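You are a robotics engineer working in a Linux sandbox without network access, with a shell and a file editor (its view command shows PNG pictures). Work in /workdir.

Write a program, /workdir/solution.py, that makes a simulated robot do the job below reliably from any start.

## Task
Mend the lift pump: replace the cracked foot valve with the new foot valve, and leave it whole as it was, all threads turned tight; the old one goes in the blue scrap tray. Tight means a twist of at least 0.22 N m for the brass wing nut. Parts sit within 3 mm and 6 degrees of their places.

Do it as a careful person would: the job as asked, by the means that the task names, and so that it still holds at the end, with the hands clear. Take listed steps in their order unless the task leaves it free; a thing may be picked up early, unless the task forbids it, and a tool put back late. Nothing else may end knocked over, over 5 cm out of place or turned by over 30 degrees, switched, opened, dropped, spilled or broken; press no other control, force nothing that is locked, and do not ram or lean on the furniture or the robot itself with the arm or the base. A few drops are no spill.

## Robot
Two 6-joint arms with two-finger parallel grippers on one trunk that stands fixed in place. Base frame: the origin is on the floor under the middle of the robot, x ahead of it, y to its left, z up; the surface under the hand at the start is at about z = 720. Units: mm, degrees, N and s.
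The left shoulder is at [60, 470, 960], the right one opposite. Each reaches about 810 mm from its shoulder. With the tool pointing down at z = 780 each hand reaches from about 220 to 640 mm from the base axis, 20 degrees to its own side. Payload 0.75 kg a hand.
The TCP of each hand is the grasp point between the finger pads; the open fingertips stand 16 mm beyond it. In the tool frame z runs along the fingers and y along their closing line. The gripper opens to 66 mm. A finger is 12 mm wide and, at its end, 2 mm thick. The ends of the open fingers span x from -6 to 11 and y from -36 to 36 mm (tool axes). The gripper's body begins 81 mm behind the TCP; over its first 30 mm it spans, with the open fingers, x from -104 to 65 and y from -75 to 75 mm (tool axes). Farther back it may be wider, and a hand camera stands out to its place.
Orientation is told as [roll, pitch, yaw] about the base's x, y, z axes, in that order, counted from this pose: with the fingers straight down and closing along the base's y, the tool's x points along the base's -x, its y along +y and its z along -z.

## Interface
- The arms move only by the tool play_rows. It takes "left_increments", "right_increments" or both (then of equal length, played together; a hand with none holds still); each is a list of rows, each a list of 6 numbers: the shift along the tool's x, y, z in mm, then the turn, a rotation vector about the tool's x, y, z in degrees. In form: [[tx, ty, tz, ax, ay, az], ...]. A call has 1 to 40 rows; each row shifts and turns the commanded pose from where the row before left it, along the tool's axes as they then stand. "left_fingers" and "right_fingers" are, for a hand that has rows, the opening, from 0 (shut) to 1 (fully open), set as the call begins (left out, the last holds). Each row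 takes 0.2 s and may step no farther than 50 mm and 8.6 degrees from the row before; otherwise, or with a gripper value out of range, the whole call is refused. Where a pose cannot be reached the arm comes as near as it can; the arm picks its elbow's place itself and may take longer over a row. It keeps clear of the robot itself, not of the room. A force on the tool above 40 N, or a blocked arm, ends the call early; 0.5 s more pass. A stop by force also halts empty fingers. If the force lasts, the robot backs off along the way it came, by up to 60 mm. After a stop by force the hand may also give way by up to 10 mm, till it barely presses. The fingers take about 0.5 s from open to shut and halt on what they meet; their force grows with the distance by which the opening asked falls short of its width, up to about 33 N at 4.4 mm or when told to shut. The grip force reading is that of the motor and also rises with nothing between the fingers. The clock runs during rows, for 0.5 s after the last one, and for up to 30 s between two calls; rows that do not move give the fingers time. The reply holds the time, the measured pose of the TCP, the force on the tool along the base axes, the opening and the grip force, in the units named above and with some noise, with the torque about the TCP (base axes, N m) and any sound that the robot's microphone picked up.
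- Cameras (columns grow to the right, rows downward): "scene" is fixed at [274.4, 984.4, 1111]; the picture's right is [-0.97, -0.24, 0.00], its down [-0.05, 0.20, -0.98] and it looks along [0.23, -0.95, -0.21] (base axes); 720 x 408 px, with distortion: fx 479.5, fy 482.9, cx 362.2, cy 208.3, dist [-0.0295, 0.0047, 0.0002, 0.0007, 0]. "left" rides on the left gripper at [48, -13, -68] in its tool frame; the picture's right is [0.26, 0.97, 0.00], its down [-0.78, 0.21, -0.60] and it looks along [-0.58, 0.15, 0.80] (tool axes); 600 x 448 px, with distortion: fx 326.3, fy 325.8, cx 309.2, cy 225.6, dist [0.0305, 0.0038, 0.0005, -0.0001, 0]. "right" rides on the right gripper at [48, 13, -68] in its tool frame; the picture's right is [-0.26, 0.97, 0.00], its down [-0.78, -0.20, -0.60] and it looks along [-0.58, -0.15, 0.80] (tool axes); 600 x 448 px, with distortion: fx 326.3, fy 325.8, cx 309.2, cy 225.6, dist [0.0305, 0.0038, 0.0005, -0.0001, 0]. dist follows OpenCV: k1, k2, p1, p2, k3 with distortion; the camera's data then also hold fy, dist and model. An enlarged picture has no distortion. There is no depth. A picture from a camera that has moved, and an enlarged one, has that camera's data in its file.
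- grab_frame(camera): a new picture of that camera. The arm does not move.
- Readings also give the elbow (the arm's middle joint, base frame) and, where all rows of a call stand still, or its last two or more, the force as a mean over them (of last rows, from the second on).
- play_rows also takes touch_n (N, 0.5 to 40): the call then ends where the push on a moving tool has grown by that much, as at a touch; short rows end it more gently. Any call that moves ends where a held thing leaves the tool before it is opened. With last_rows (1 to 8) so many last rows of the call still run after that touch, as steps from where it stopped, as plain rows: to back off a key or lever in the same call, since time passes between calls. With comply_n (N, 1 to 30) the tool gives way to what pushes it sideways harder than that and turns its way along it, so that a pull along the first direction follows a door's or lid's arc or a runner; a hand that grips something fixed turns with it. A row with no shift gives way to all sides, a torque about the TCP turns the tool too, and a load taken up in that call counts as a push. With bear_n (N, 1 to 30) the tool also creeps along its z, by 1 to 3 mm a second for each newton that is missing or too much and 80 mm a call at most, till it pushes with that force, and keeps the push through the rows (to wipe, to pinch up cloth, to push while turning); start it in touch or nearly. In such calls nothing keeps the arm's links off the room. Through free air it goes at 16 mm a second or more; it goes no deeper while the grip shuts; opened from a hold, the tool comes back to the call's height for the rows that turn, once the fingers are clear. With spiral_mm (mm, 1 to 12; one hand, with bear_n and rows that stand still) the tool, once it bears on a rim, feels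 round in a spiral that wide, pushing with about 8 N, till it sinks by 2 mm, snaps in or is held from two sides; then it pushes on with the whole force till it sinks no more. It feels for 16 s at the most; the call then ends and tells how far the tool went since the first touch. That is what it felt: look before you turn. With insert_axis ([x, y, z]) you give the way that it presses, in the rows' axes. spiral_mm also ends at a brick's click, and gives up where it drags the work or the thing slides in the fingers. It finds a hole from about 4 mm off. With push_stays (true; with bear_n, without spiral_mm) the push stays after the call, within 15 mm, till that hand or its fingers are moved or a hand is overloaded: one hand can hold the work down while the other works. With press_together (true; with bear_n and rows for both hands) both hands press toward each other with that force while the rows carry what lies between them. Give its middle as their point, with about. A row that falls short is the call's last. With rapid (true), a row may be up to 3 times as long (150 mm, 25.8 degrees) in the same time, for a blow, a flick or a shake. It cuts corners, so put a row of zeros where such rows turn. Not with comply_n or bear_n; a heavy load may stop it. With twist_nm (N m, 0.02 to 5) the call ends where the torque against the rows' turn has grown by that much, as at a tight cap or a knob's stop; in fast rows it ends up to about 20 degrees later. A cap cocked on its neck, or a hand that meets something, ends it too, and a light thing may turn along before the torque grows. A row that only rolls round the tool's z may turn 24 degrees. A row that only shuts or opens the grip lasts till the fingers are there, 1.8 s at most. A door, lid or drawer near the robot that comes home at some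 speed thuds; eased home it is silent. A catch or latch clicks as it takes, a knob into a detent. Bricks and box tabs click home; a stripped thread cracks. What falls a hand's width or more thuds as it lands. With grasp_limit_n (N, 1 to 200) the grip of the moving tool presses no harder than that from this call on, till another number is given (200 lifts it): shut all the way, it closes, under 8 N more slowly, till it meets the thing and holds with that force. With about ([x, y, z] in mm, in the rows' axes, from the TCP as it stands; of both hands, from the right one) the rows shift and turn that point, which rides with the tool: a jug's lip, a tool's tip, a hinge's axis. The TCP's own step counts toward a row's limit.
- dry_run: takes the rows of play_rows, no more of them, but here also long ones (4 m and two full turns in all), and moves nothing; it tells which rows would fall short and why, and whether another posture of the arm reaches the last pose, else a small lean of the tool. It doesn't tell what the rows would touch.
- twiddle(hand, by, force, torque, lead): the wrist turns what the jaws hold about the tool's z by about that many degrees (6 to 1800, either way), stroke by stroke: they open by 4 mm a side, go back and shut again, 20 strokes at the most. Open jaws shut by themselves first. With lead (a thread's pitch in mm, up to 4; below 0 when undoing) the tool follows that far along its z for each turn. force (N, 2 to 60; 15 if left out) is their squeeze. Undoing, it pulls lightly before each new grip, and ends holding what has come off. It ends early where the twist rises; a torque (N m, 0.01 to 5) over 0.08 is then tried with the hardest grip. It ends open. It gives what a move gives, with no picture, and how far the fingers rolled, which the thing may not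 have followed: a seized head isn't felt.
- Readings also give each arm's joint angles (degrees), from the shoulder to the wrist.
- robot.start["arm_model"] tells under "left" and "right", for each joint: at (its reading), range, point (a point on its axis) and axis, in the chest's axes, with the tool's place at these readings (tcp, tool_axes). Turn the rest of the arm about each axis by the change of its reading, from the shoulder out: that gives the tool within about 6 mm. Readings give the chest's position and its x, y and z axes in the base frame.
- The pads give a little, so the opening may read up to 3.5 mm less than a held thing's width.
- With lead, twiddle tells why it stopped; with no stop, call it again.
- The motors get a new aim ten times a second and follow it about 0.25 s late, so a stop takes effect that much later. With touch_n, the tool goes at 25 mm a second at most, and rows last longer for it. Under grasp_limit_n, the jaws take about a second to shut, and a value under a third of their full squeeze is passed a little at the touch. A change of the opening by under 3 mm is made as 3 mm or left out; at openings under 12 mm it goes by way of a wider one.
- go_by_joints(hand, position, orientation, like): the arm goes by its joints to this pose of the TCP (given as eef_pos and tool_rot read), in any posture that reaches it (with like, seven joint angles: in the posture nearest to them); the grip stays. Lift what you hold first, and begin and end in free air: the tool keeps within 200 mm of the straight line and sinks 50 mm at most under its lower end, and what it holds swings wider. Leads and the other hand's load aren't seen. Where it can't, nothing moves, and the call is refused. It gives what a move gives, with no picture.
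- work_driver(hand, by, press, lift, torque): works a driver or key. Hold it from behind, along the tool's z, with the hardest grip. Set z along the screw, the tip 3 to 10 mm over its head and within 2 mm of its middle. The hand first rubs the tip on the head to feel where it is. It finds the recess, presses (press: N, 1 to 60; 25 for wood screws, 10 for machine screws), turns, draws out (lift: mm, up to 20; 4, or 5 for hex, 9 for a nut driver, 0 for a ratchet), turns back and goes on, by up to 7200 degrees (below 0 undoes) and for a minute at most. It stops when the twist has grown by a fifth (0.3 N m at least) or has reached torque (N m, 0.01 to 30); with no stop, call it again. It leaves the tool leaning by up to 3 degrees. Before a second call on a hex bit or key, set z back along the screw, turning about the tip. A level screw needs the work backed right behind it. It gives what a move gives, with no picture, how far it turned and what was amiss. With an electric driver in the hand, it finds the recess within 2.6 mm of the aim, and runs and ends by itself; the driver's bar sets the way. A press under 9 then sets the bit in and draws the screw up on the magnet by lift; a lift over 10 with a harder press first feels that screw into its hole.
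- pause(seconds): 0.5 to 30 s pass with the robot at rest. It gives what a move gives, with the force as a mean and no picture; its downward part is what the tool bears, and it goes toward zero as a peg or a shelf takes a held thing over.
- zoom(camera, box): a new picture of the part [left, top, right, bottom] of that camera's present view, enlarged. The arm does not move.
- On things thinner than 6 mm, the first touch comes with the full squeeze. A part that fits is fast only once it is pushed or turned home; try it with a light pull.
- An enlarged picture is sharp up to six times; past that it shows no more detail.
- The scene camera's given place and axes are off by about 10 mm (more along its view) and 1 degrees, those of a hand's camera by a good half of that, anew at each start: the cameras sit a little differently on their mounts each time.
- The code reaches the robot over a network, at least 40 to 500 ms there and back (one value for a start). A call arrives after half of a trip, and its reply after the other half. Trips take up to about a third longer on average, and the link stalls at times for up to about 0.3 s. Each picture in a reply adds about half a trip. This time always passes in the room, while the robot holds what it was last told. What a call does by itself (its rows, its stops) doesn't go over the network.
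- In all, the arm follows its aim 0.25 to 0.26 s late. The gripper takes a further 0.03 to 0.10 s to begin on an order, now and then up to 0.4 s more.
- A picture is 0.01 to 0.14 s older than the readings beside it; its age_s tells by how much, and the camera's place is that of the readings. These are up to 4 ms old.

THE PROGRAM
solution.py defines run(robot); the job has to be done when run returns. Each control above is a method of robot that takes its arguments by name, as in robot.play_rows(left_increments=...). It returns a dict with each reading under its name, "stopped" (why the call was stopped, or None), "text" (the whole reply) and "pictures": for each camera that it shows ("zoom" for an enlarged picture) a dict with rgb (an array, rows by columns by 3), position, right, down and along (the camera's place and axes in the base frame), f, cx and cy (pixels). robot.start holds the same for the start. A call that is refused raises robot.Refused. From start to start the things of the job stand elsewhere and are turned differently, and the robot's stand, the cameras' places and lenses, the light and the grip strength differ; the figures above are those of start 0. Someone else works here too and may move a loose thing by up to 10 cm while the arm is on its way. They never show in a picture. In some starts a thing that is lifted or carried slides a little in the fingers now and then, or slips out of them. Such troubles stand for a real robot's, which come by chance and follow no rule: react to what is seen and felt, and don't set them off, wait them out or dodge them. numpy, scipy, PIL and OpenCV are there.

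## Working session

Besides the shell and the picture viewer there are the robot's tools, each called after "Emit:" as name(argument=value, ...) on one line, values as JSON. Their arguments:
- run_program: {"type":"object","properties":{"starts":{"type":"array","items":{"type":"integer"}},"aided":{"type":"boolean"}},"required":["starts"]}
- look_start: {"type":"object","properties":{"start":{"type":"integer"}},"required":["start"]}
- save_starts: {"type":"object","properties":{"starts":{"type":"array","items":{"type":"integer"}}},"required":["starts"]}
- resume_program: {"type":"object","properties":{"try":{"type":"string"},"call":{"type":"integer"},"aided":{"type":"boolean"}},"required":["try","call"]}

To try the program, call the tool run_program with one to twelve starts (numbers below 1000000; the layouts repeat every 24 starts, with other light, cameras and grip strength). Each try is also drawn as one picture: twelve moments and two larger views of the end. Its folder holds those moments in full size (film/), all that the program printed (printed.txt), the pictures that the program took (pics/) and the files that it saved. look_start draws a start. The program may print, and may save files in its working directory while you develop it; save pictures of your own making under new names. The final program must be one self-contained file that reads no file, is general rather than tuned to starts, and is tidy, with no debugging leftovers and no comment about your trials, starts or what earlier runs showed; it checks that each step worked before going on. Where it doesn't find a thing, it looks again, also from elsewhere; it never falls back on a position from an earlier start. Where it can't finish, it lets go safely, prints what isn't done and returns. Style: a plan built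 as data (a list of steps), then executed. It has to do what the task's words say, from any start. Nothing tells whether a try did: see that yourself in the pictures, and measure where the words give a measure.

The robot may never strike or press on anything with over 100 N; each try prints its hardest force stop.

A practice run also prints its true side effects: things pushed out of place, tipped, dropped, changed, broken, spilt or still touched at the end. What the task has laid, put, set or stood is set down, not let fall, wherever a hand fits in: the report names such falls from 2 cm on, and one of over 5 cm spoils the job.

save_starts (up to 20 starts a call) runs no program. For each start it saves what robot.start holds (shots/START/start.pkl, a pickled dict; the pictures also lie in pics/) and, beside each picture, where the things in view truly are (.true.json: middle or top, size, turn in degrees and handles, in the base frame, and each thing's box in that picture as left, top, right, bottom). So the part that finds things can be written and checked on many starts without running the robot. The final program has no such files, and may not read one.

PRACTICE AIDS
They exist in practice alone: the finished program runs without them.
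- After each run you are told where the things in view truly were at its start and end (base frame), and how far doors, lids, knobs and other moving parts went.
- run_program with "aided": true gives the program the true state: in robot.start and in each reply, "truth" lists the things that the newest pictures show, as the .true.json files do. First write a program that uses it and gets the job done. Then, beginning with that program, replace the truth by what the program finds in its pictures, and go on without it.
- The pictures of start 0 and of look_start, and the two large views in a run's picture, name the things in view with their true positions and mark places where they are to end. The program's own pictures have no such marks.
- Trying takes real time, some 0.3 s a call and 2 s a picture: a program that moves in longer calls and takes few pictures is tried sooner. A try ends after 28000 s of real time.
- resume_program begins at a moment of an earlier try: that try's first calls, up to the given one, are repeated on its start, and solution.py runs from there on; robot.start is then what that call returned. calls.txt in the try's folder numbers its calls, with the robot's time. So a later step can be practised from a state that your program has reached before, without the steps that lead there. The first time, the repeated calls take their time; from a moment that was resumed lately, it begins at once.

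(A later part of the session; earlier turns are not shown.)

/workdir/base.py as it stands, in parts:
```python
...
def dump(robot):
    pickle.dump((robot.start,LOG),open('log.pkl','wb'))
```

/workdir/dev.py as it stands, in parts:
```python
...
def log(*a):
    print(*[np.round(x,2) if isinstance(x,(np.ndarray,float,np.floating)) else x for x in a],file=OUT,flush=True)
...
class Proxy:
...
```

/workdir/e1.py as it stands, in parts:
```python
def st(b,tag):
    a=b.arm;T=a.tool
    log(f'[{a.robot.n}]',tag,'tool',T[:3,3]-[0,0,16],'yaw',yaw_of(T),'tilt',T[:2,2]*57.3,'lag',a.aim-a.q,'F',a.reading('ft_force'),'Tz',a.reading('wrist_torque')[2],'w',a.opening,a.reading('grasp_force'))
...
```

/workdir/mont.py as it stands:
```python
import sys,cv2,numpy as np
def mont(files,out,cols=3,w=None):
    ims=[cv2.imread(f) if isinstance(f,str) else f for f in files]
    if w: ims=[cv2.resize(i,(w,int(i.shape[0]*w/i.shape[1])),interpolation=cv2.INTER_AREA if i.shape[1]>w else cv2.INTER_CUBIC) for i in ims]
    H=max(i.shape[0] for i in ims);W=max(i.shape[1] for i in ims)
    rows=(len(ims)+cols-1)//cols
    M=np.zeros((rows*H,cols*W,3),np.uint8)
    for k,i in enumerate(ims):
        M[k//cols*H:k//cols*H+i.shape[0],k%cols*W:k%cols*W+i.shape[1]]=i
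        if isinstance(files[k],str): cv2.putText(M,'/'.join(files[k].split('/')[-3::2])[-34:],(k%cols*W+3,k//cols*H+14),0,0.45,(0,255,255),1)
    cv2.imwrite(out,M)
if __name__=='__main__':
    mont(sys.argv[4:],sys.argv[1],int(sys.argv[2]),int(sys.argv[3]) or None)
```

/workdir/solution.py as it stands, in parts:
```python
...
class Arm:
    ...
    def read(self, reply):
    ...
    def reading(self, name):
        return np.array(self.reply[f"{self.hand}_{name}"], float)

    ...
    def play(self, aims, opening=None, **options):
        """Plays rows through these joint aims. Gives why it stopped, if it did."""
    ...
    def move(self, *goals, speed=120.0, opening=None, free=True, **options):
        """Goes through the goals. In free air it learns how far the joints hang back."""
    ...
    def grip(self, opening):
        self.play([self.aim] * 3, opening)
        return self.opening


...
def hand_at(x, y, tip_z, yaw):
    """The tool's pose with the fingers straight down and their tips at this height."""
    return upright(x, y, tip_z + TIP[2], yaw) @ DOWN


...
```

```bash
cd /workdir; cat dev.py e1.py x1.py
```

```text
# development helpers: logging proxy, overlays
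import pickle, os, sys
OUT=open('log.txt','w') if os.getcwd()!='/workdir' else sys.stdout
def log(*a):
    print(*[np.round(x,2) if isinstance(x,(np.ndarray,float,np.floating)) else x for x in a],file=OUT,flush=True)
np.set_printoptions(suppress=True,linewidth=200,precision=2)
class Proxy:
    def __init__(s,robot): s.r=robot; s.start=robot.start; s.Refused=robot.Refused; s.n=0; s.truth={}; s.calls=[]; s.see(robot.start)
    def see(s,r):
        for t in r.get('truth') or []:
            if 'centre' in t: s.truth.setdefault(t['name'],[]).append(t)
    def __getattr__(s,name):
        def f(**k):
            r=getattr(s.r,name)(**k); s.n+=1; s.truth={} if r.get('truth') else s.truth; s.see(r)
            s.calls.append((name,k,{a:b for a,b in r.items() if a!='pictures'}))
            extra=[l for l in r['text'].split('\n') if not l.startswith(('left_','right_','chest','clock','left joints','right joints','taken'))]
            if extra and name!='zoom': log(f'   [{s.n}] {name}:',' | '.join(extra))
            return r
        return f
def draw(fit,s=1):
    l=fit.outline; im=cv2.resize(l.view.rgb[...,::-1],None,fx=s,fy=s,interpolation=cv2.INTER_CUBIC)
    for u,ok in zip(l.view.project(l.placed(fit.bodies)),fit.hits):
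        cv2.circle(im,tuple(np.round(((u+.5)*s-.5)*16).astype(int)),12,(255,255,0) if ok else (255,0,255),-1,cv2.LINE_AA,4)
    return im
def wire(view,bodies,s=2,im=None):
    if im is None: im=cv2.resize(view.rgb[...,::-1],None,fx=s,fy=s,interpolation=cv2.INTER_CUBIC)
    for hulls,T in bodies:
        o=inv(T)[:3,3]
        for h in hulls:
            a,b=h.points[h.outline(o).T]
            if not len(a) or h.paint==DARK: continue
            P=np.vstack([p+(q-p)*np.linspace(0,1,2+int(np.linalg.norm(q-p)*1.0))[:,None] for p,q in zip(a,b)])
            C=apply(T,P);d=np.linalg.norm(C,axis=1);k=cast(bodies,C/d[:,None])[0]>d-0.7
            for u in view.project(C[k&(C[:,2]>10)]):
                if abs(u).max()<3000: cv2.circle(im,tuple(np.round(((u+.5)*s-.5)*16).astype(int)),8,(255,255,0),-1,cv2.LINE_AA,4)
    return im
def szoom(robot,P,half,name,cam=None):
    c=cam or robot.start['pictures']['scene'];d=np.array(P)-c['position'];z=d@c['along'];u=c['cx']+c['f']*(d@c['right'])/z;v=c['cy']+c['f']*(d@c['down'])/z;h=half*c['f']/z
    r=robot.zoom(camera='scene',box=[int(max(0,u-h*1.76)),int(max(0,v-h)),int(min(720,u+h*1.76)),int(min(408,v+h))])
    cv2.imwrite(f'z{robot.n:04d}_{name}.png',r['pictures']['zoom']['rgb'][...,::-1]);return r
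def st(b,tag):
    a=b.arm;T=a.tool
    log(f'[{a.robot.n}]',tag,'tool',T[:3,3]-[0,0,16],'yaw',yaw_of(T),'tilt',T[:2,2]*57.3,'lag',a.aim-a.q,'F',a.reading('ft_force'),'Tz',a.reading('wrist_torque')[2],'w',a.opening,a.reading('grasp_force'))
def lk(b,loose,reaches=NEAR,tag=''):
    shot=b.arm.picture();x0=b.arm.calibration.camera(shot[1])
    rec=dict(places=dict(b.places),held=b.held,hold=b.hold,opening=b.arm.opening,q=shot[1],rgb=shot[0].rgb,focal=shot[0].focal,centre=shot[0].centre,tag=tag)
    f=b.look(loose,reaches,shot)
    rec.update(camera=b.arm.calibration.camera(shot[1]),mount=b.arm.calibration.mount(),after=dict(b.places),hold_after=b.hold)
    pickle.dump(rec,open(f'rec{b.arm.robot.n:04d}.pkl','wb'))
    log(f'[{b.arm.robot.n}] look',tag,'cam corr',six(inv(x0)@b.arm.calibration.camera(shot[1])),{n:f.count(i) for i,n in enumerate(f.names[:len(loose)+1])})
    for n in loose: log('       ',n,six(b.place_of(n)),*(['hold',six(DOWN@b.hold)] if n==b.held else []))
    cv2.imwrite(f'f{b.arm.robot.n:04d}_{tag}.png',draw(f))
    return f
def tr(robot,pump):
    for n,ts in robot.truth.items():
        if any(w in n for w in ('pump','valve','wing')):
            for t in ts: log('     truth',n,apply(inv(pump),t['centre']),t['yaw'],'tilt',t['tilt'],np.array(t['foot_top_z'])-720,t['size'])
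def ckpt(b,name):
    r=b.arm.robot;b.arm.robot=None
    pickle.dump((b.__dict__,r.n,r.start['pictures']['scene']),open(f'ck_{name}.pkl','wb'));b.arm.robot=r;log('CKPT',name,r.n)
def run(robot):
    robot=Proxy(robot);pump=upright(555,280,720)
    b=Bench(robot,'left',pump);a=b.arm
    log(a.calibration.mount0,np.sqrt(np.diag(a.calibration.cov)[14:20]))
    seated={n:SEATED for n in ('head','knob','left nut','right nut','barrel')}
    a.move(hand_at(-120,0,250,0));st(b,'view');lk(b,seated,WIDE)
    for x,y,z,yaw in [(-60,0,240,0),(0,60,240,-90),(0,-60,240,90),(0,0,235,0)]:
        a.move(hand_at(x,y,z,yaw));st(b,'view');lk(b,seated,WIDE)
    log(a.calibration.x)
    g=hand_at(3.5,0,218,0)
    for i in range(6): a.move(g,speed=60);st(b,'settle')
    lk(b,seated)
    g=hand_at(3.5,0,192,0)
    a.move(g,speed=40,opening=50);st(b,'down')
    for i in range(4): a.move(g,speed=60);st(b,'settle')
    a.grip(0);st(b,'grip');lk(b,seated,tag='grip');szoom(robot,apply(pump,(0,0,190)),50,'grip')
    ckpt(b,'knobgrip')
    a.play([a.aim]*2);q0=a.q.copy();aim0=a.aim.copy()
    for dz in range(5,101,5):
        q=a.calibration.joints(hand_at(3.5,0,192+dz,0),a.q)
        s=a.play([q+a.droop]*2);st(b,f'pull {dz}')
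        if dz%25==0: szoom(robot,apply(pump,(0,0,200)),80,'pull');tr(robot,pump)
        if s or a.opening<20:break
    szoom(robot,apply(pump,(0,0,200)),80,'pull');tr(robot,pump)
```

```bash
cd /workdir; python mont.py v/r8.png 2 0 runs/008_start0/f0005_.png runs/008_start0/f0009_.png runs/008_start0/f0027_grip.png runs/008_start0/z0028_grip.png; cat runs/008_start0/calls.txt | tail -5
```

```text
24 39.9 s play_rows
25 41.0 s play_rows
26 42.4 s play_rows
27 42.6 s grab_frame
28 43.1 s zoom
```

View /workdir/v/r8.png

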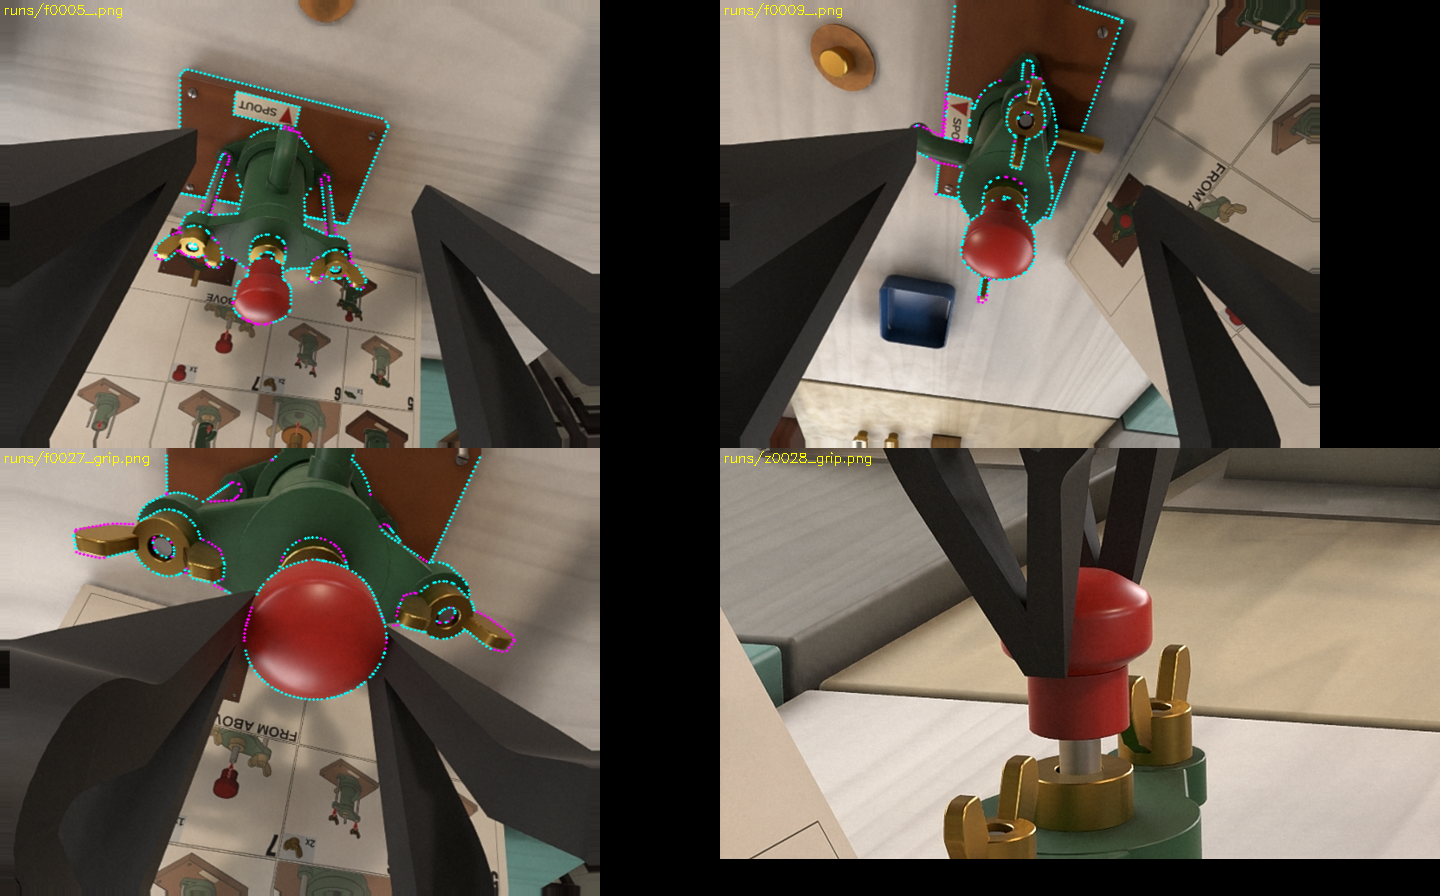

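```bash
cd /workdir; python - <<'E'
s=open('e1.py').read()
i=s.index('def ckpt')
s=s[:i]+'''def _plain(o):
    if isinstance(o,Proxy): return ('@robot',)
    if type(o).__name__ in ('Bench','Arm','Chain','Calibration','Job'): return ('@obj',type(o).__name__,{k:_plain(v) for k,v in o.__dict__.items()})
    if isinstance(o,dict): return {k:_plain(v) for k,v in o.items() if k!='pictures'}
    if type(o).__name__ in ('View','Fit'): return None
    return o
def _live(o,robot):
    if isinstance(o,tuple) and len(o) and isinstance(o[0],str) and o[0]=='@robot': return robot
    if isinstance(o,tuple) and len(o) and isinstance(o[0],str) and o[0]=='@obj':
        x=object.__new__(globals()[o[1]]);x.__dict__.update({k:_live(v,robot) for k,v in o[2].items()});return x
    if isinstance(o,dict): return {k:_live(v,robot) for k,v in o.items()}
    return o
def ckpt(b,name):
    r=b.arm.robot
    pickle.dump((_plain(b),r.n,r.start['pictures']['scene']),open(f'ck_{name}.pkl','wb'));log('CKPT',name,r.n)
def restore(robot,path):
    d,n,scene=pickle.load(open(path,'rb'));robot=Proxy(robot);robot.n=n
    robot.start=dict(robot.start);robot.start['pictures']={**(robot.start.get('pictures') or {}),'scene':scene}
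    return robot,_live(d,robot)
'''
open('e1.py','w').write(s)
E
cat src/*.py dev.py e1.py x1.py > solution.py
```

```text
(no output)
```

Emit:
run_program(starts=[0], aided=true)

```text
start 0: the program ran to its end; ended at 67 s after 54 calls; force stops 0; side effects: lift knob is still touched; picture: runs/009_start0/film.png
truly, at the start (base frame, mm): new foot valve middle [396.0, 290.0, 732.0], turned -60.0 degrees; pump barrel middle [532.0, 280.0, 810.0], turned -90.0 degrees; pump plunger middle [555.0, 280.0, 844.0], turned -90.0 degrees; pump head middle [555.0, 280.0, 872.0], turned -90.0 degrees; brass wing nut middle [555.0, 332.0, 884.0], turned -90.0 degrees; brass wing nut middle [555.0, 228.0, 884.0], turned -90.0 degrees; red pump knob middle [555.0, 280.0, 913.0], turned -90.0 degrees; brass bush middle [375.0, -546.0, 731.0], turned -90.0 degrees; brass bush middle [445.0, -540.0, 731.0], turned -90.0 degrees; pale roller middle [570.0, -547.0, 793.0], turned -90.0 degrees; brass bush middle [375.0, -614.0, 731.0], turned -90.0 degrees; brass bush middle [445.0, -608.0, 731.0], turned -90.0 degrees; pale roller middle [570.0, -625.0, 793.0], turned -90.0 degrees; brass bush middle [445.0, -676.0, 731.0], turned -90.0 degrees; brass bush middle [375.0, -682.0, 731.0], turned -90.0 degrees; roller holder middle [570.0, -625.0, 734.0], turned -90.0 degrees
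truly, at the end (base frame, mm): new foot valve middle [396.0, 290.0, 732.0], turned -60.0 degrees; pump barrel middle [532.0, 280.0, 810.0], turned -90.0 degrees; pump plunger middle [555.0, 280.0, 902.0], turned -90.0 degrees; pump head middle [555.0, 280.0, 872.0], turned -90.0 degrees; brass wing nut middle [555.0, 332.0, 884.0], turned -90.0 degrees; brass wing nut middle [555.0, 228.0, 884.0], turned -90.0 degrees; red pump knob middle [557.0, 279.0, 1014.0], turned -90.0 degrees; leaflet middle [775.0, 307.0, 853.0], turned -95.0 degrees; brass bush middle [375.0, -546.0, 731.0], turned -90.0 degrees; brass bush middle [445.0, -540.0, 731.0], turned -90.0 degrees; pale roller middle [570.0, -547.0, 793.0], turned -90.0 degrees; brass bush middle [375.0, -614.0, 731.0], turned -90.0 degrees; brass bush middle [445.0, -608.0, 731.0], turned -90.0 degrees; pale roller middle [570.0, -625.0, 793.0], turned -90.0 degrees; brass bush middle [445.0, -676.0, 731.0], turned -90.0 degrees; brass bush middle [375.0, -682.0, 731.0], turned -90.0 degrees
```

```bash
cd /workdir; sed -n '/CKPT/,$p' runs/009_start0/log.txt; python mont.py v/r9.png 2 700 runs/009_start0/z*pull.png
```

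```text
CKPT knobgrip 28
[30] pull 5 tool [  2.32   0.26 194.73] yaw 0.02 tilt [-0.37  0.11] lag [-0.   -0.81  0.21  0.05 -0.58  0.06] F [-10.4   3.   -3. ] Tz 0.0 w 34.3 32.6
[31] pull 10 tool [  3.27  -0.32 198.93] yaw 0.02 tilt [-0.17  0.01] lag [-0.02 -0.91  0.23  0.03 -0.29  0.05] F [ 4.5 -1.5 -1.7] Tz 0.07 w 34.3 32.8
[32] pull 15 tool [  2.3    0.08 199.33] yaw 0.02 tilt [-0.46  0.13] lag [-0.02 -0.98 -0.53  0.03  0.22  0.05] F [-5.4  1.7 -5.7] Tz 0.0 w 34.3 33.3
[33] pull 20 tool [  1.99   0.07 202.1 ] yaw -0.0 tilt [-0.57  0.15] lag [-0.02 -1.01 -0.9   0.02  0.51  0.07] F [-2.5  1.3 -7.4] Tz 0.01 w 34.3 33.0
[34] pull 25 tool [  1.99   0.27 206.32] yaw 0.01 tilt [-0.63  0.21] lag [-0.02 -1.03 -1.01  0.05  0.57  0.06] F [-2.2  0.5 -7. ] Tz -0.01 w 34.3 32.2
     truth new foot valve [-159.   10.   12.] -60.0 tilt 0 [ 0. 23.] [54.0, 54.0, 23.0]
     truth pump barrel [-23.   0.  90.] -90.0 tilt 0 [ 40. 140.] [56.0, 103.0, 100.0]
     truth pump plunger [  0.   0. 136.] -90.0 tilt 0 [ 71. 202.] [45.0, 45.0, 131.0]
     truth pump head [  0.   0. 152.] -90.0 tilt 0 [140. 164.] [130.0, 58.0, 24.0]
     truth brass wing nut [  0.  52. 164.] -90.0 tilt 0 [152. 177.] [44.0, 19.0, 25.0]
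     truth brass wing nut [  0. -52. 164.] -90.0 tilt 0 [152. 177.] [44.0, 19.0, 25.0]
     truth red pump knob [ -1.   0. 205.] -90.0 tilt 0 [186. 223.] [36.0, 36.0, 37.0]
[36] pull 30 tool [  1.97   0.06 213.3 ] yaw 0.05 tilt [-0.73  0.23] lag [-0.04 -1.09 -0.53  0.04  0.05 -0.  ] F [-6.6  2.1 -5.3] Tz 0.02 w 34.3 33.4
[37] pull 35 tool [  2.18   0.13 218.29] yaw 0.07 tilt [-0.7   0.23] lag [-0.02 -1.07 -0.56  0.04  0.09 -0.01] F [-7.1  3.6 -6.7] Tz -0.03 w 34.3 32.5
[38] pull 40 tool [  2.71   0.02 224.1 ] yaw 0.06 tilt [-0.55  0.16] lag [-0.01 -1.03 -0.48  0.03  0.13  0.01] F [-7.6  2.3 -5.3] Tz -0.02 w 34.3 32.8
[39] pull 45 tool [  2.54  -0.1  233.19] yaw 0.07 tilt [-0.47  0.13] lag [-0.02 -0.92  0.1   0.03 -0.47 -0.01] F [-11.7   4.6  -6.7] Tz 0.03 w 34.3 32.8
[40] pull 50 tool [  2.54  -0.04 238.52] yaw 0.06 tilt [-0.41  0.09] lag [-0.01 -0.84  0.01  0.02 -0.41  0.01] F [-11.1   4.7  -6.9] Tz -0.03 w 34.3 33.4
     truth new foot valve [-159.   10.   12.] -60.0 tilt 0 [ 0. 23.] [54.0, 54.0, 23.0]
     truth pump barrel [-23.   0.  90.] -90.0 tilt 0 [ 40. 140.] [56.0, 103.0, 100.0]
     truth pump plunger [  0.   0. 169.] -90.0 tilt 1 [103. 235.] [45.0, 45.0, 131.0]
     truth pump head [  0.   0. 152.] -90.0 tilt 0 [140. 164.] [130.0, 58.0, 24.0]
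     truth brass wing nut [  0.  52. 164.] -90.0 tilt 0 [152. 177.] [44.0, 19.0, 25.0]
     truth brass wing nut [  0. -52. 164.] -90.0 tilt 0 [152. 177.] [44.0, 19.0, 25.0]
     truth red pump knob [  0.   0. 237.] -90.0 tilt 1 [218. 256.] [36.0, 36.0, 37.0]
[42] pull 55 tool [  2.42  -0.06 244.72] yaw 0.06 tilt [-0.31  0.06] lag [-0.02 -0.7  -0.01  0.02 -0.42 -0.01] F [-14.1   4.4  -6.2] Tz -0.03 w 34.3 33.1
[43] pull 60 tool [  2.34  -0.   251.1 ] yaw 0.05 tilt [-0.2   0.03] lag [-0.02 -0.55 -0.    0.03 -0.45  0.01] F [-15.7   6.1  -6.6] Tz -0.06 w 34.3 33.3
[44] pull 65 tool [  3.03  -0.14 253.22] yaw 0.07 tilt [-0.43  0.13] lag [-0.01 -0.97  0.2   0.04 -0.49 -0.  ] F [-18.7   6.6 -11.6] Tz -0.04 w 34.3 33.0
[45] pull 70 tool [  2.98  -0.26 253.29] yaw 0.05 tilt [-0.91  0.21] lag [ 0.   -1.31 -0.15 -0.04 -0.28  0.02] F [-20.6   7.1 -16.3] Tz 0.07 w 34.3 33.1
[46] pull 75 tool [  2.53  -0.28 253.27] yaw 0.04 tilt [-1.22  0.32] lag [-0.01 -1.24 -1.25 -0.05  0.42  0.01] F [-21.1   7.5 -20.7] Tz 0.0 w 34.3 33.2
     truth new foot valve [-159.   10.   12.] -60.0 tilt 0 [ 0. 23.] [54.0, 54.0, 23.0]
     truth pump barrel [-23.   0.  90.] -90.0 tilt 0 [ 40. 140.] [56.0, 103.0, 100.0]
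     truth pump plunger [  0.   0. 183.] -90.0 tilt 1 [118. 249.] [45.0, 45.0, 131.0]
     truth pump head [  0.   0. 152.] -90.0 tilt 0 [140. 164.] [130.0, 58.0, 24.0]
     truth brass wing nut [  0.  52. 164.] -90.0 tilt 0 [152. 177.] [44.0, 19.0, 25.0]
     truth brass wing nut [  0. -52. 164.] -90.0 tilt 0 [152. 177.] [44.0, 19.0, 25.0]
     truth red pump knob [ -1.   0. 252.] -90.0 tilt 1 [233. 270.] [36.0, 36.0, 37.0]
   [48] play_rows: heard: pop
[48] pull 80 tool [  3.97  -0.68 271.43] yaw 0.04 tilt [-0.05 -0.04] lag [-0.02 -1.02  0.91  0.01 -0.74  0.01] F [-12.3   3.4  -5.5] Tz -0.03 w 34.3 32.9
[49] pull 85 tool [  3.53  -0.73 279.14] yaw 0.01 tilt [ 0.25 -0.23] lag [-0.02 -0.59  0.65 -0.05 -0.56  0.02] F [-14.6   4.6  -6.3] Tz -0.12 w 34.3 32.3
[50] pull 90 tool [  3.67  -0.52 285.67] yaw 0.05 tilt [ 0.42 -0.27] lag [-0.   -0.55  0.88 -0.03 -0.66  0.01] F [-17.4   6.6  -6.6] Tz -0.02 w 34.3 33.1
[51] pull 95 tool [  3.82  -0.79 290.25] yaw 0.02 tilt [ 0.37 -0.27] lag [-0.01 -0.73  1.14 -0.05 -0.78  0.01] F [-17.3   6.4  -6.7] Tz -0.07 w 34.3 33.0
[52] pull 100 tool [  4.49  -1.   295.35] yaw 0.11 tilt [ 0.42 -0.28] lag [-0.01 -1.15  1.96 -0.05 -1.13 -0.08] F [-17.2   4.9  -6.3] Tz -0.06 w 34.3 33.0
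     truth new foot valve [-159.   10.   12.] -60.0 tilt 0 [ 0. 23.] [54.0, 54.0, 23.0]
     truth pump barrel [-23.   0.  90.] -90.0 tilt 0 [ 40. 140.] [56.0, 103.0, 100.0]
     truth pump plunger [  0.   0. 182.] -90.0 tilt 0 [116. 248.] [45.0, 45.0, 131.0]
     truth pump head [  0.   0. 152.] -90.0 tilt 0 [140. 164.] [130.0, 58.0, 24.0]
     truth brass wing nut [  0.  52. 164.] -90.0 tilt 0 [152. 177.] [44.0, 19.0, 25.0]
     truth brass wing nut [  0. -52. 164.] -90.0 tilt 0 [152. 177.] [44.0, 19.0, 25.0]
     truth red pump knob [  2.  -1. 294.] -90.0 tilt 2 [274. 313.] [36.0, 36.0, 37.0]
     truth new foot valve [-159.   10.   12.] -60.0 tilt 0 [ 0. 23.] [54.0, 54.0, 23.0]
     truth pump barrel [-23.   0.  90.] -90.0 tilt 0 [ 40. 140.] [56.0, 103.0, 100.0]
     truth pump plunger [  0.   0. 182.] -90.0 tilt 0 [116. 248.] [45.0, 45.0, 131.0]
     truth pump head [  0.   0. 152.] -90.0 tilt 0 [140. 164.] [130.0, 58.0, 24.0]
     truth brass wing nut [  0.  52. 164.] -90.0 tilt 0 [152. 177.] [44.0, 19.0, 25.0]
     truth brass wing nut [  0. -52. 164.] -90.0 tilt 0 [152. 177.] [44.0, 19.0, 25.0]
     truth red pump knob [  2.  -1. 294.] -90.0 tilt 2 [274. 313.] [36.0, 36.0, 37.0]
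```

View /workdir/v/r9.png

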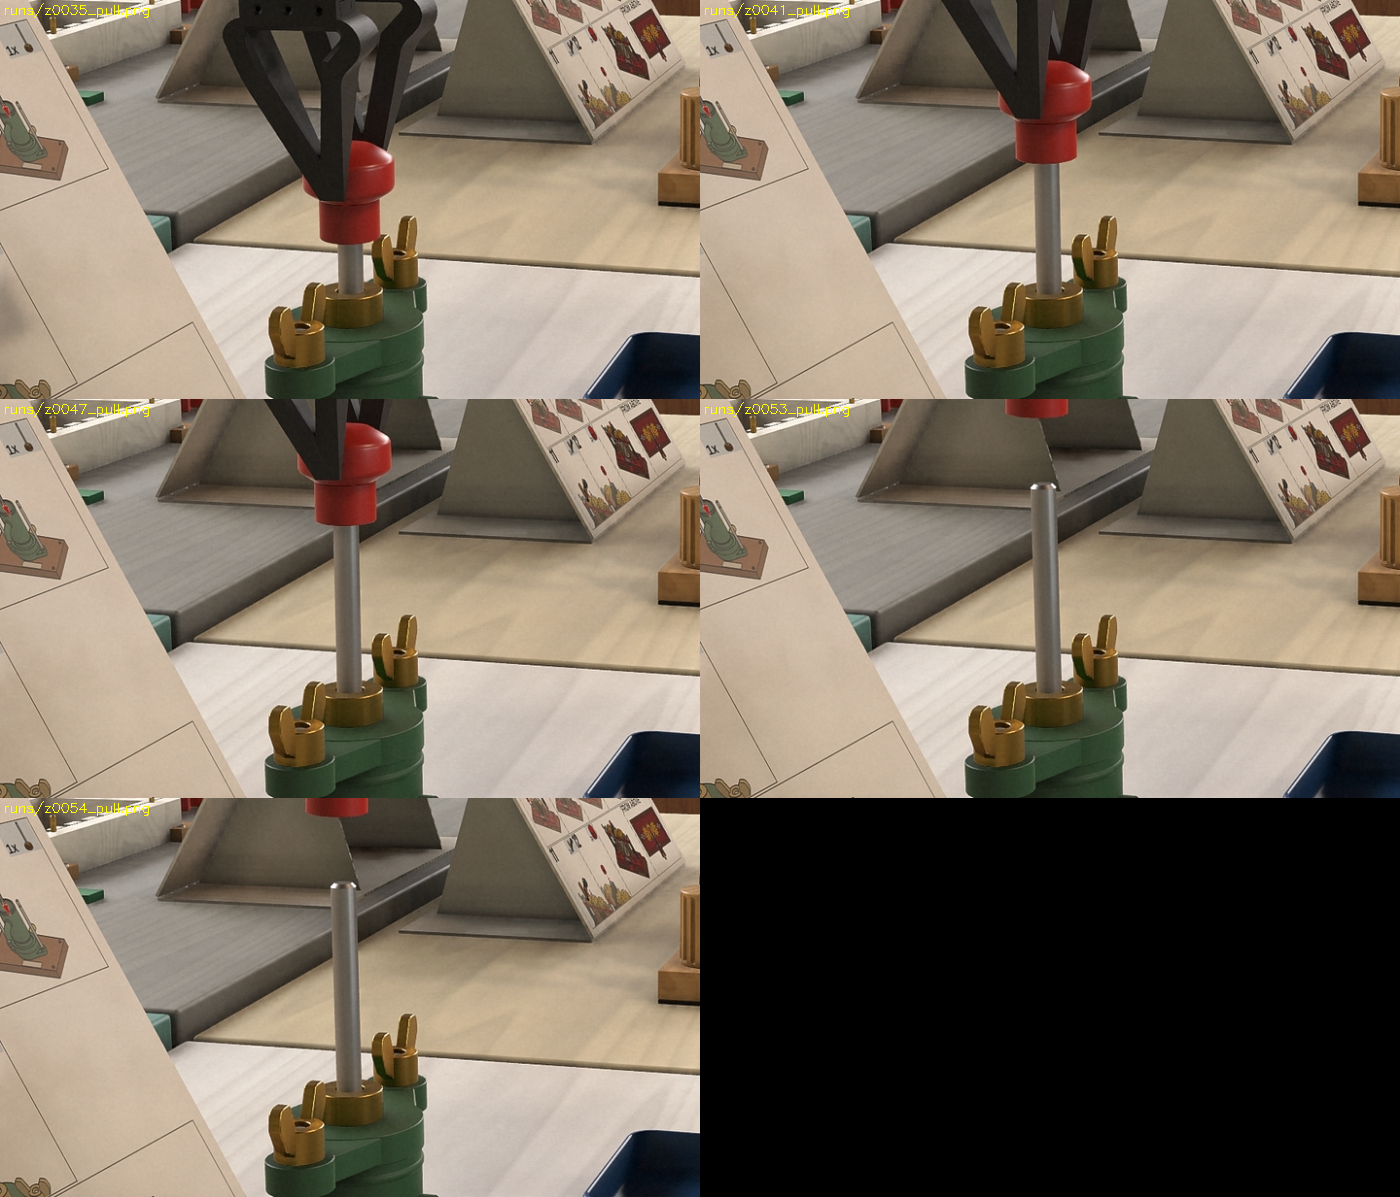

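```bash
cd /workdir
cat > x2.py <<'E'
def run(robot):
    robot,b=restore(robot,'/workdir/runs/009_start0/ck_knobgrip.pkl');a=b.arm
    a.grip(66)
    a.move(hand_at(0,0,250,0));a.move(hand_at(0,52,250,-90));st(b,'hover')
    c=a.q+a.droop;data=[]
    A=np.array([0.8,1.6,1.6,0.6,0.9,0.9])
    for s in list(np.linspace(0,1,6))+list(np.linspace(1,-1,21))+list(np.linspace(-1,1,21))+list(np.linspace(1,-1,11))+list(np.linspace(-1,1,6))+[-1,1,-1,1,0,0,0]:
        aim=c+s*A*[1,1,-1,1,1,1]
        a.play([aim]*2);data.append((a.aim.copy(),a.q.copy(),a.reading('ft_force'),a.reading('wrist_torque')));log(s,a.aim-c,a.q-c,a.aim-a.q)
    pickle.dump(data,open('hyst.pkl','wb'))
E
cat src/*.py dev.py e1.py x2.py > solution.py
```

```text
(no output)
```

Emit:
resume_program(try="runs/009_start0", call=28, aided=true)

```text
start 0: the program ran to its end; ended at 129 s after 75 calls; force stops 0; side effects: none; picture: runs/010_start0/film.png
truly, at the start (base frame, mm): new foot valve middle [396.0, 290.0, 732.0], turned -60.0 degrees; pump barrel middle [532.0, 280.0, 810.0], turned -90.0 degrees; pump plunger middle [555.0, 280.0, 844.0], turned -90.0 degrees; pump head middle [555.0, 280.0, 872.0], turned -90.0 degrees; brass wing nut middle [555.0, 332.0, 884.0], turned -90.0 degrees; brass wing nut middle [555.0, 228.0, 884.0], turned -90.0 degrees; red pump knob middle [555.0, 280.0, 913.0], turned -90.0 degrees; brass bush middle [375.0, -546.0, 731.0], turned -90.0 degrees; brass bush middle [445.0, -540.0, 731.0], turned -90.0 degrees; pale roller middle [570.0, -547.0, 793.0], turned -90.0 degrees; brass bush middle [375.0, -614.0, 731.0], turned -90.0 degrees; brass bush middle [445.0, -608.0, 731.0], turned -90.0 degrees; pale roller middle [570.0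, -625.0, 793.0], turned -90.0 degrees; brass bush middle [445.0, -676.0, 731.0], turned -90.0 degrees; brass bush middle [375.0, -682.0, 731.0], turned -90.0 degrees; roller holder middle [570.0, -625.0, 734.0], turned -90.0 degrees
truly, at the end (base frame, mm): new foot valve middle [396.0, 290.0, 732.0], turned -60.0 degrees; pump barrel middle [532.0, 280.0, 810.0], turned -90.0 degrees; pump plunger middle [555.0, 280.0, 844.0], turned -90.0 degrees; pump head middle [555.0, 280.0, 872.0], turned -90.0 degrees; brass wing nut middle [555.0, 332.0, 884.0], turned -90.0 degrees; brass wing nut middle [555.0, 228.0, 884.0], turned -90.0 degrees; red pump knob middle [555.0, 280.0, 913.0], turned -90.0 degrees; leaflet middle [775.0, 307.0, 853.0], turned -95.0 degrees; brass bush middle [375.0, -546.0, 731.0], turned -90.0 degrees; brass bush middle [445.0, -540.0, 731.0], turned -90.0 degrees; pale roller middle [570.0, -547.0, 793.0], turned -90.0 degrees; brass bush middle [375.0, -614.0, 731.0], turned -90.0 degrees; brass bush middle [445.0, -608.0, 731.0], turned -90.0 degrees; pale roller middle [570.0, -625.0, 793.0], turned -90.0 degrees; brass bush middle [445.0, -676.0, 731.0], turned -90.0 degrees; brass bush middle [375.0, -682.0, 731.0], turned -90.0 degrees
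```

```bash
cd /workdir; cat > plot.py <<'E'
import cv2,numpy as np
def panel(series,title='',size=(460,330),dots=True):
    im=np.full((size[1],size[0],3),255,np.uint8)
    X=np.concatenate([np.asarray(s[0],float) for s in series]);Y=np.concatenate([np.asarray(s[1],float) for s in series])
    x0,x1,y0,y1=X.min(),X.max()+1e-9,Y.min(),Y.max()+1e-9
    f=lambda x,y:(int(45+(x-x0)/(x1-x0)*(size[0]-55)),int(size[1]-25-(y-y0)/(y1-y0)*(size[1]-50)))
    for v in np.linspace(0,1,5):
        x=x0+v*(x1-x0);y=y0+v*(y1-y0)
        cv2.line(im,f(x,y0),f(x,y1),(225,)*3);cv2.line(im,f(x0,y),f(x1,y),(225,)*3)
        cv2.putText(im,f'{x:.3g}',(f(x,y0)[0]-18,size[1]-8),0,.38,(0,0,0));cv2.putText(im,f'{y:.3g}',(2,f(x0,y)[1]+3),0,.38,(0,0,0))
    cols=[(200,60,0),(0,0,220),(0,150,0),(160,0,160),(0,150,200),(90,90,90)]
    for k,s in enumerate(series):
        P=[f(x,y) for x,y in zip(s[0],s[1])]
        if len(s)<3:
            for p,q in zip(P,P[1:]): cv2.line(im,p,q,cols[k%6],1,cv2.LINE_AA)
        if dots:
            for p in P: cv2.circle(im,p,2,cols[k%6],-1)
    cv2.putText(im,title,(50,14),0,.5,(0,0,0));return im
def save(name,panels,cols=3):
    while len(panels)%cols: panels.append(np.full_like(panels[0],255))
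    cv2.imwrite(name,np.vstack([np.hstack(panels[i:i+cols]) for i in range(0,len(panels),cols)]))
E
python - <<'E'
import pickle,numpy as np
from plot import *
d=pickle.load(open('runs/010_start0/hyst.pkl','rb'))
aim=np.array([x[0] for x in d]);q=np.array([x[1] for x in d]);c=aim[0]
save('v/hyst.png',[panel([(aim[:48,j]-c[j],q[:48,j]-c[j]),(aim[47:65,j]-c[j],q[47:65,j]-c[j]),(aim[64:,j]-c[j],q[64:,j]-c[j])],f'J{j+1}') for j in range(6)])
E
```

```text
(no output)
```

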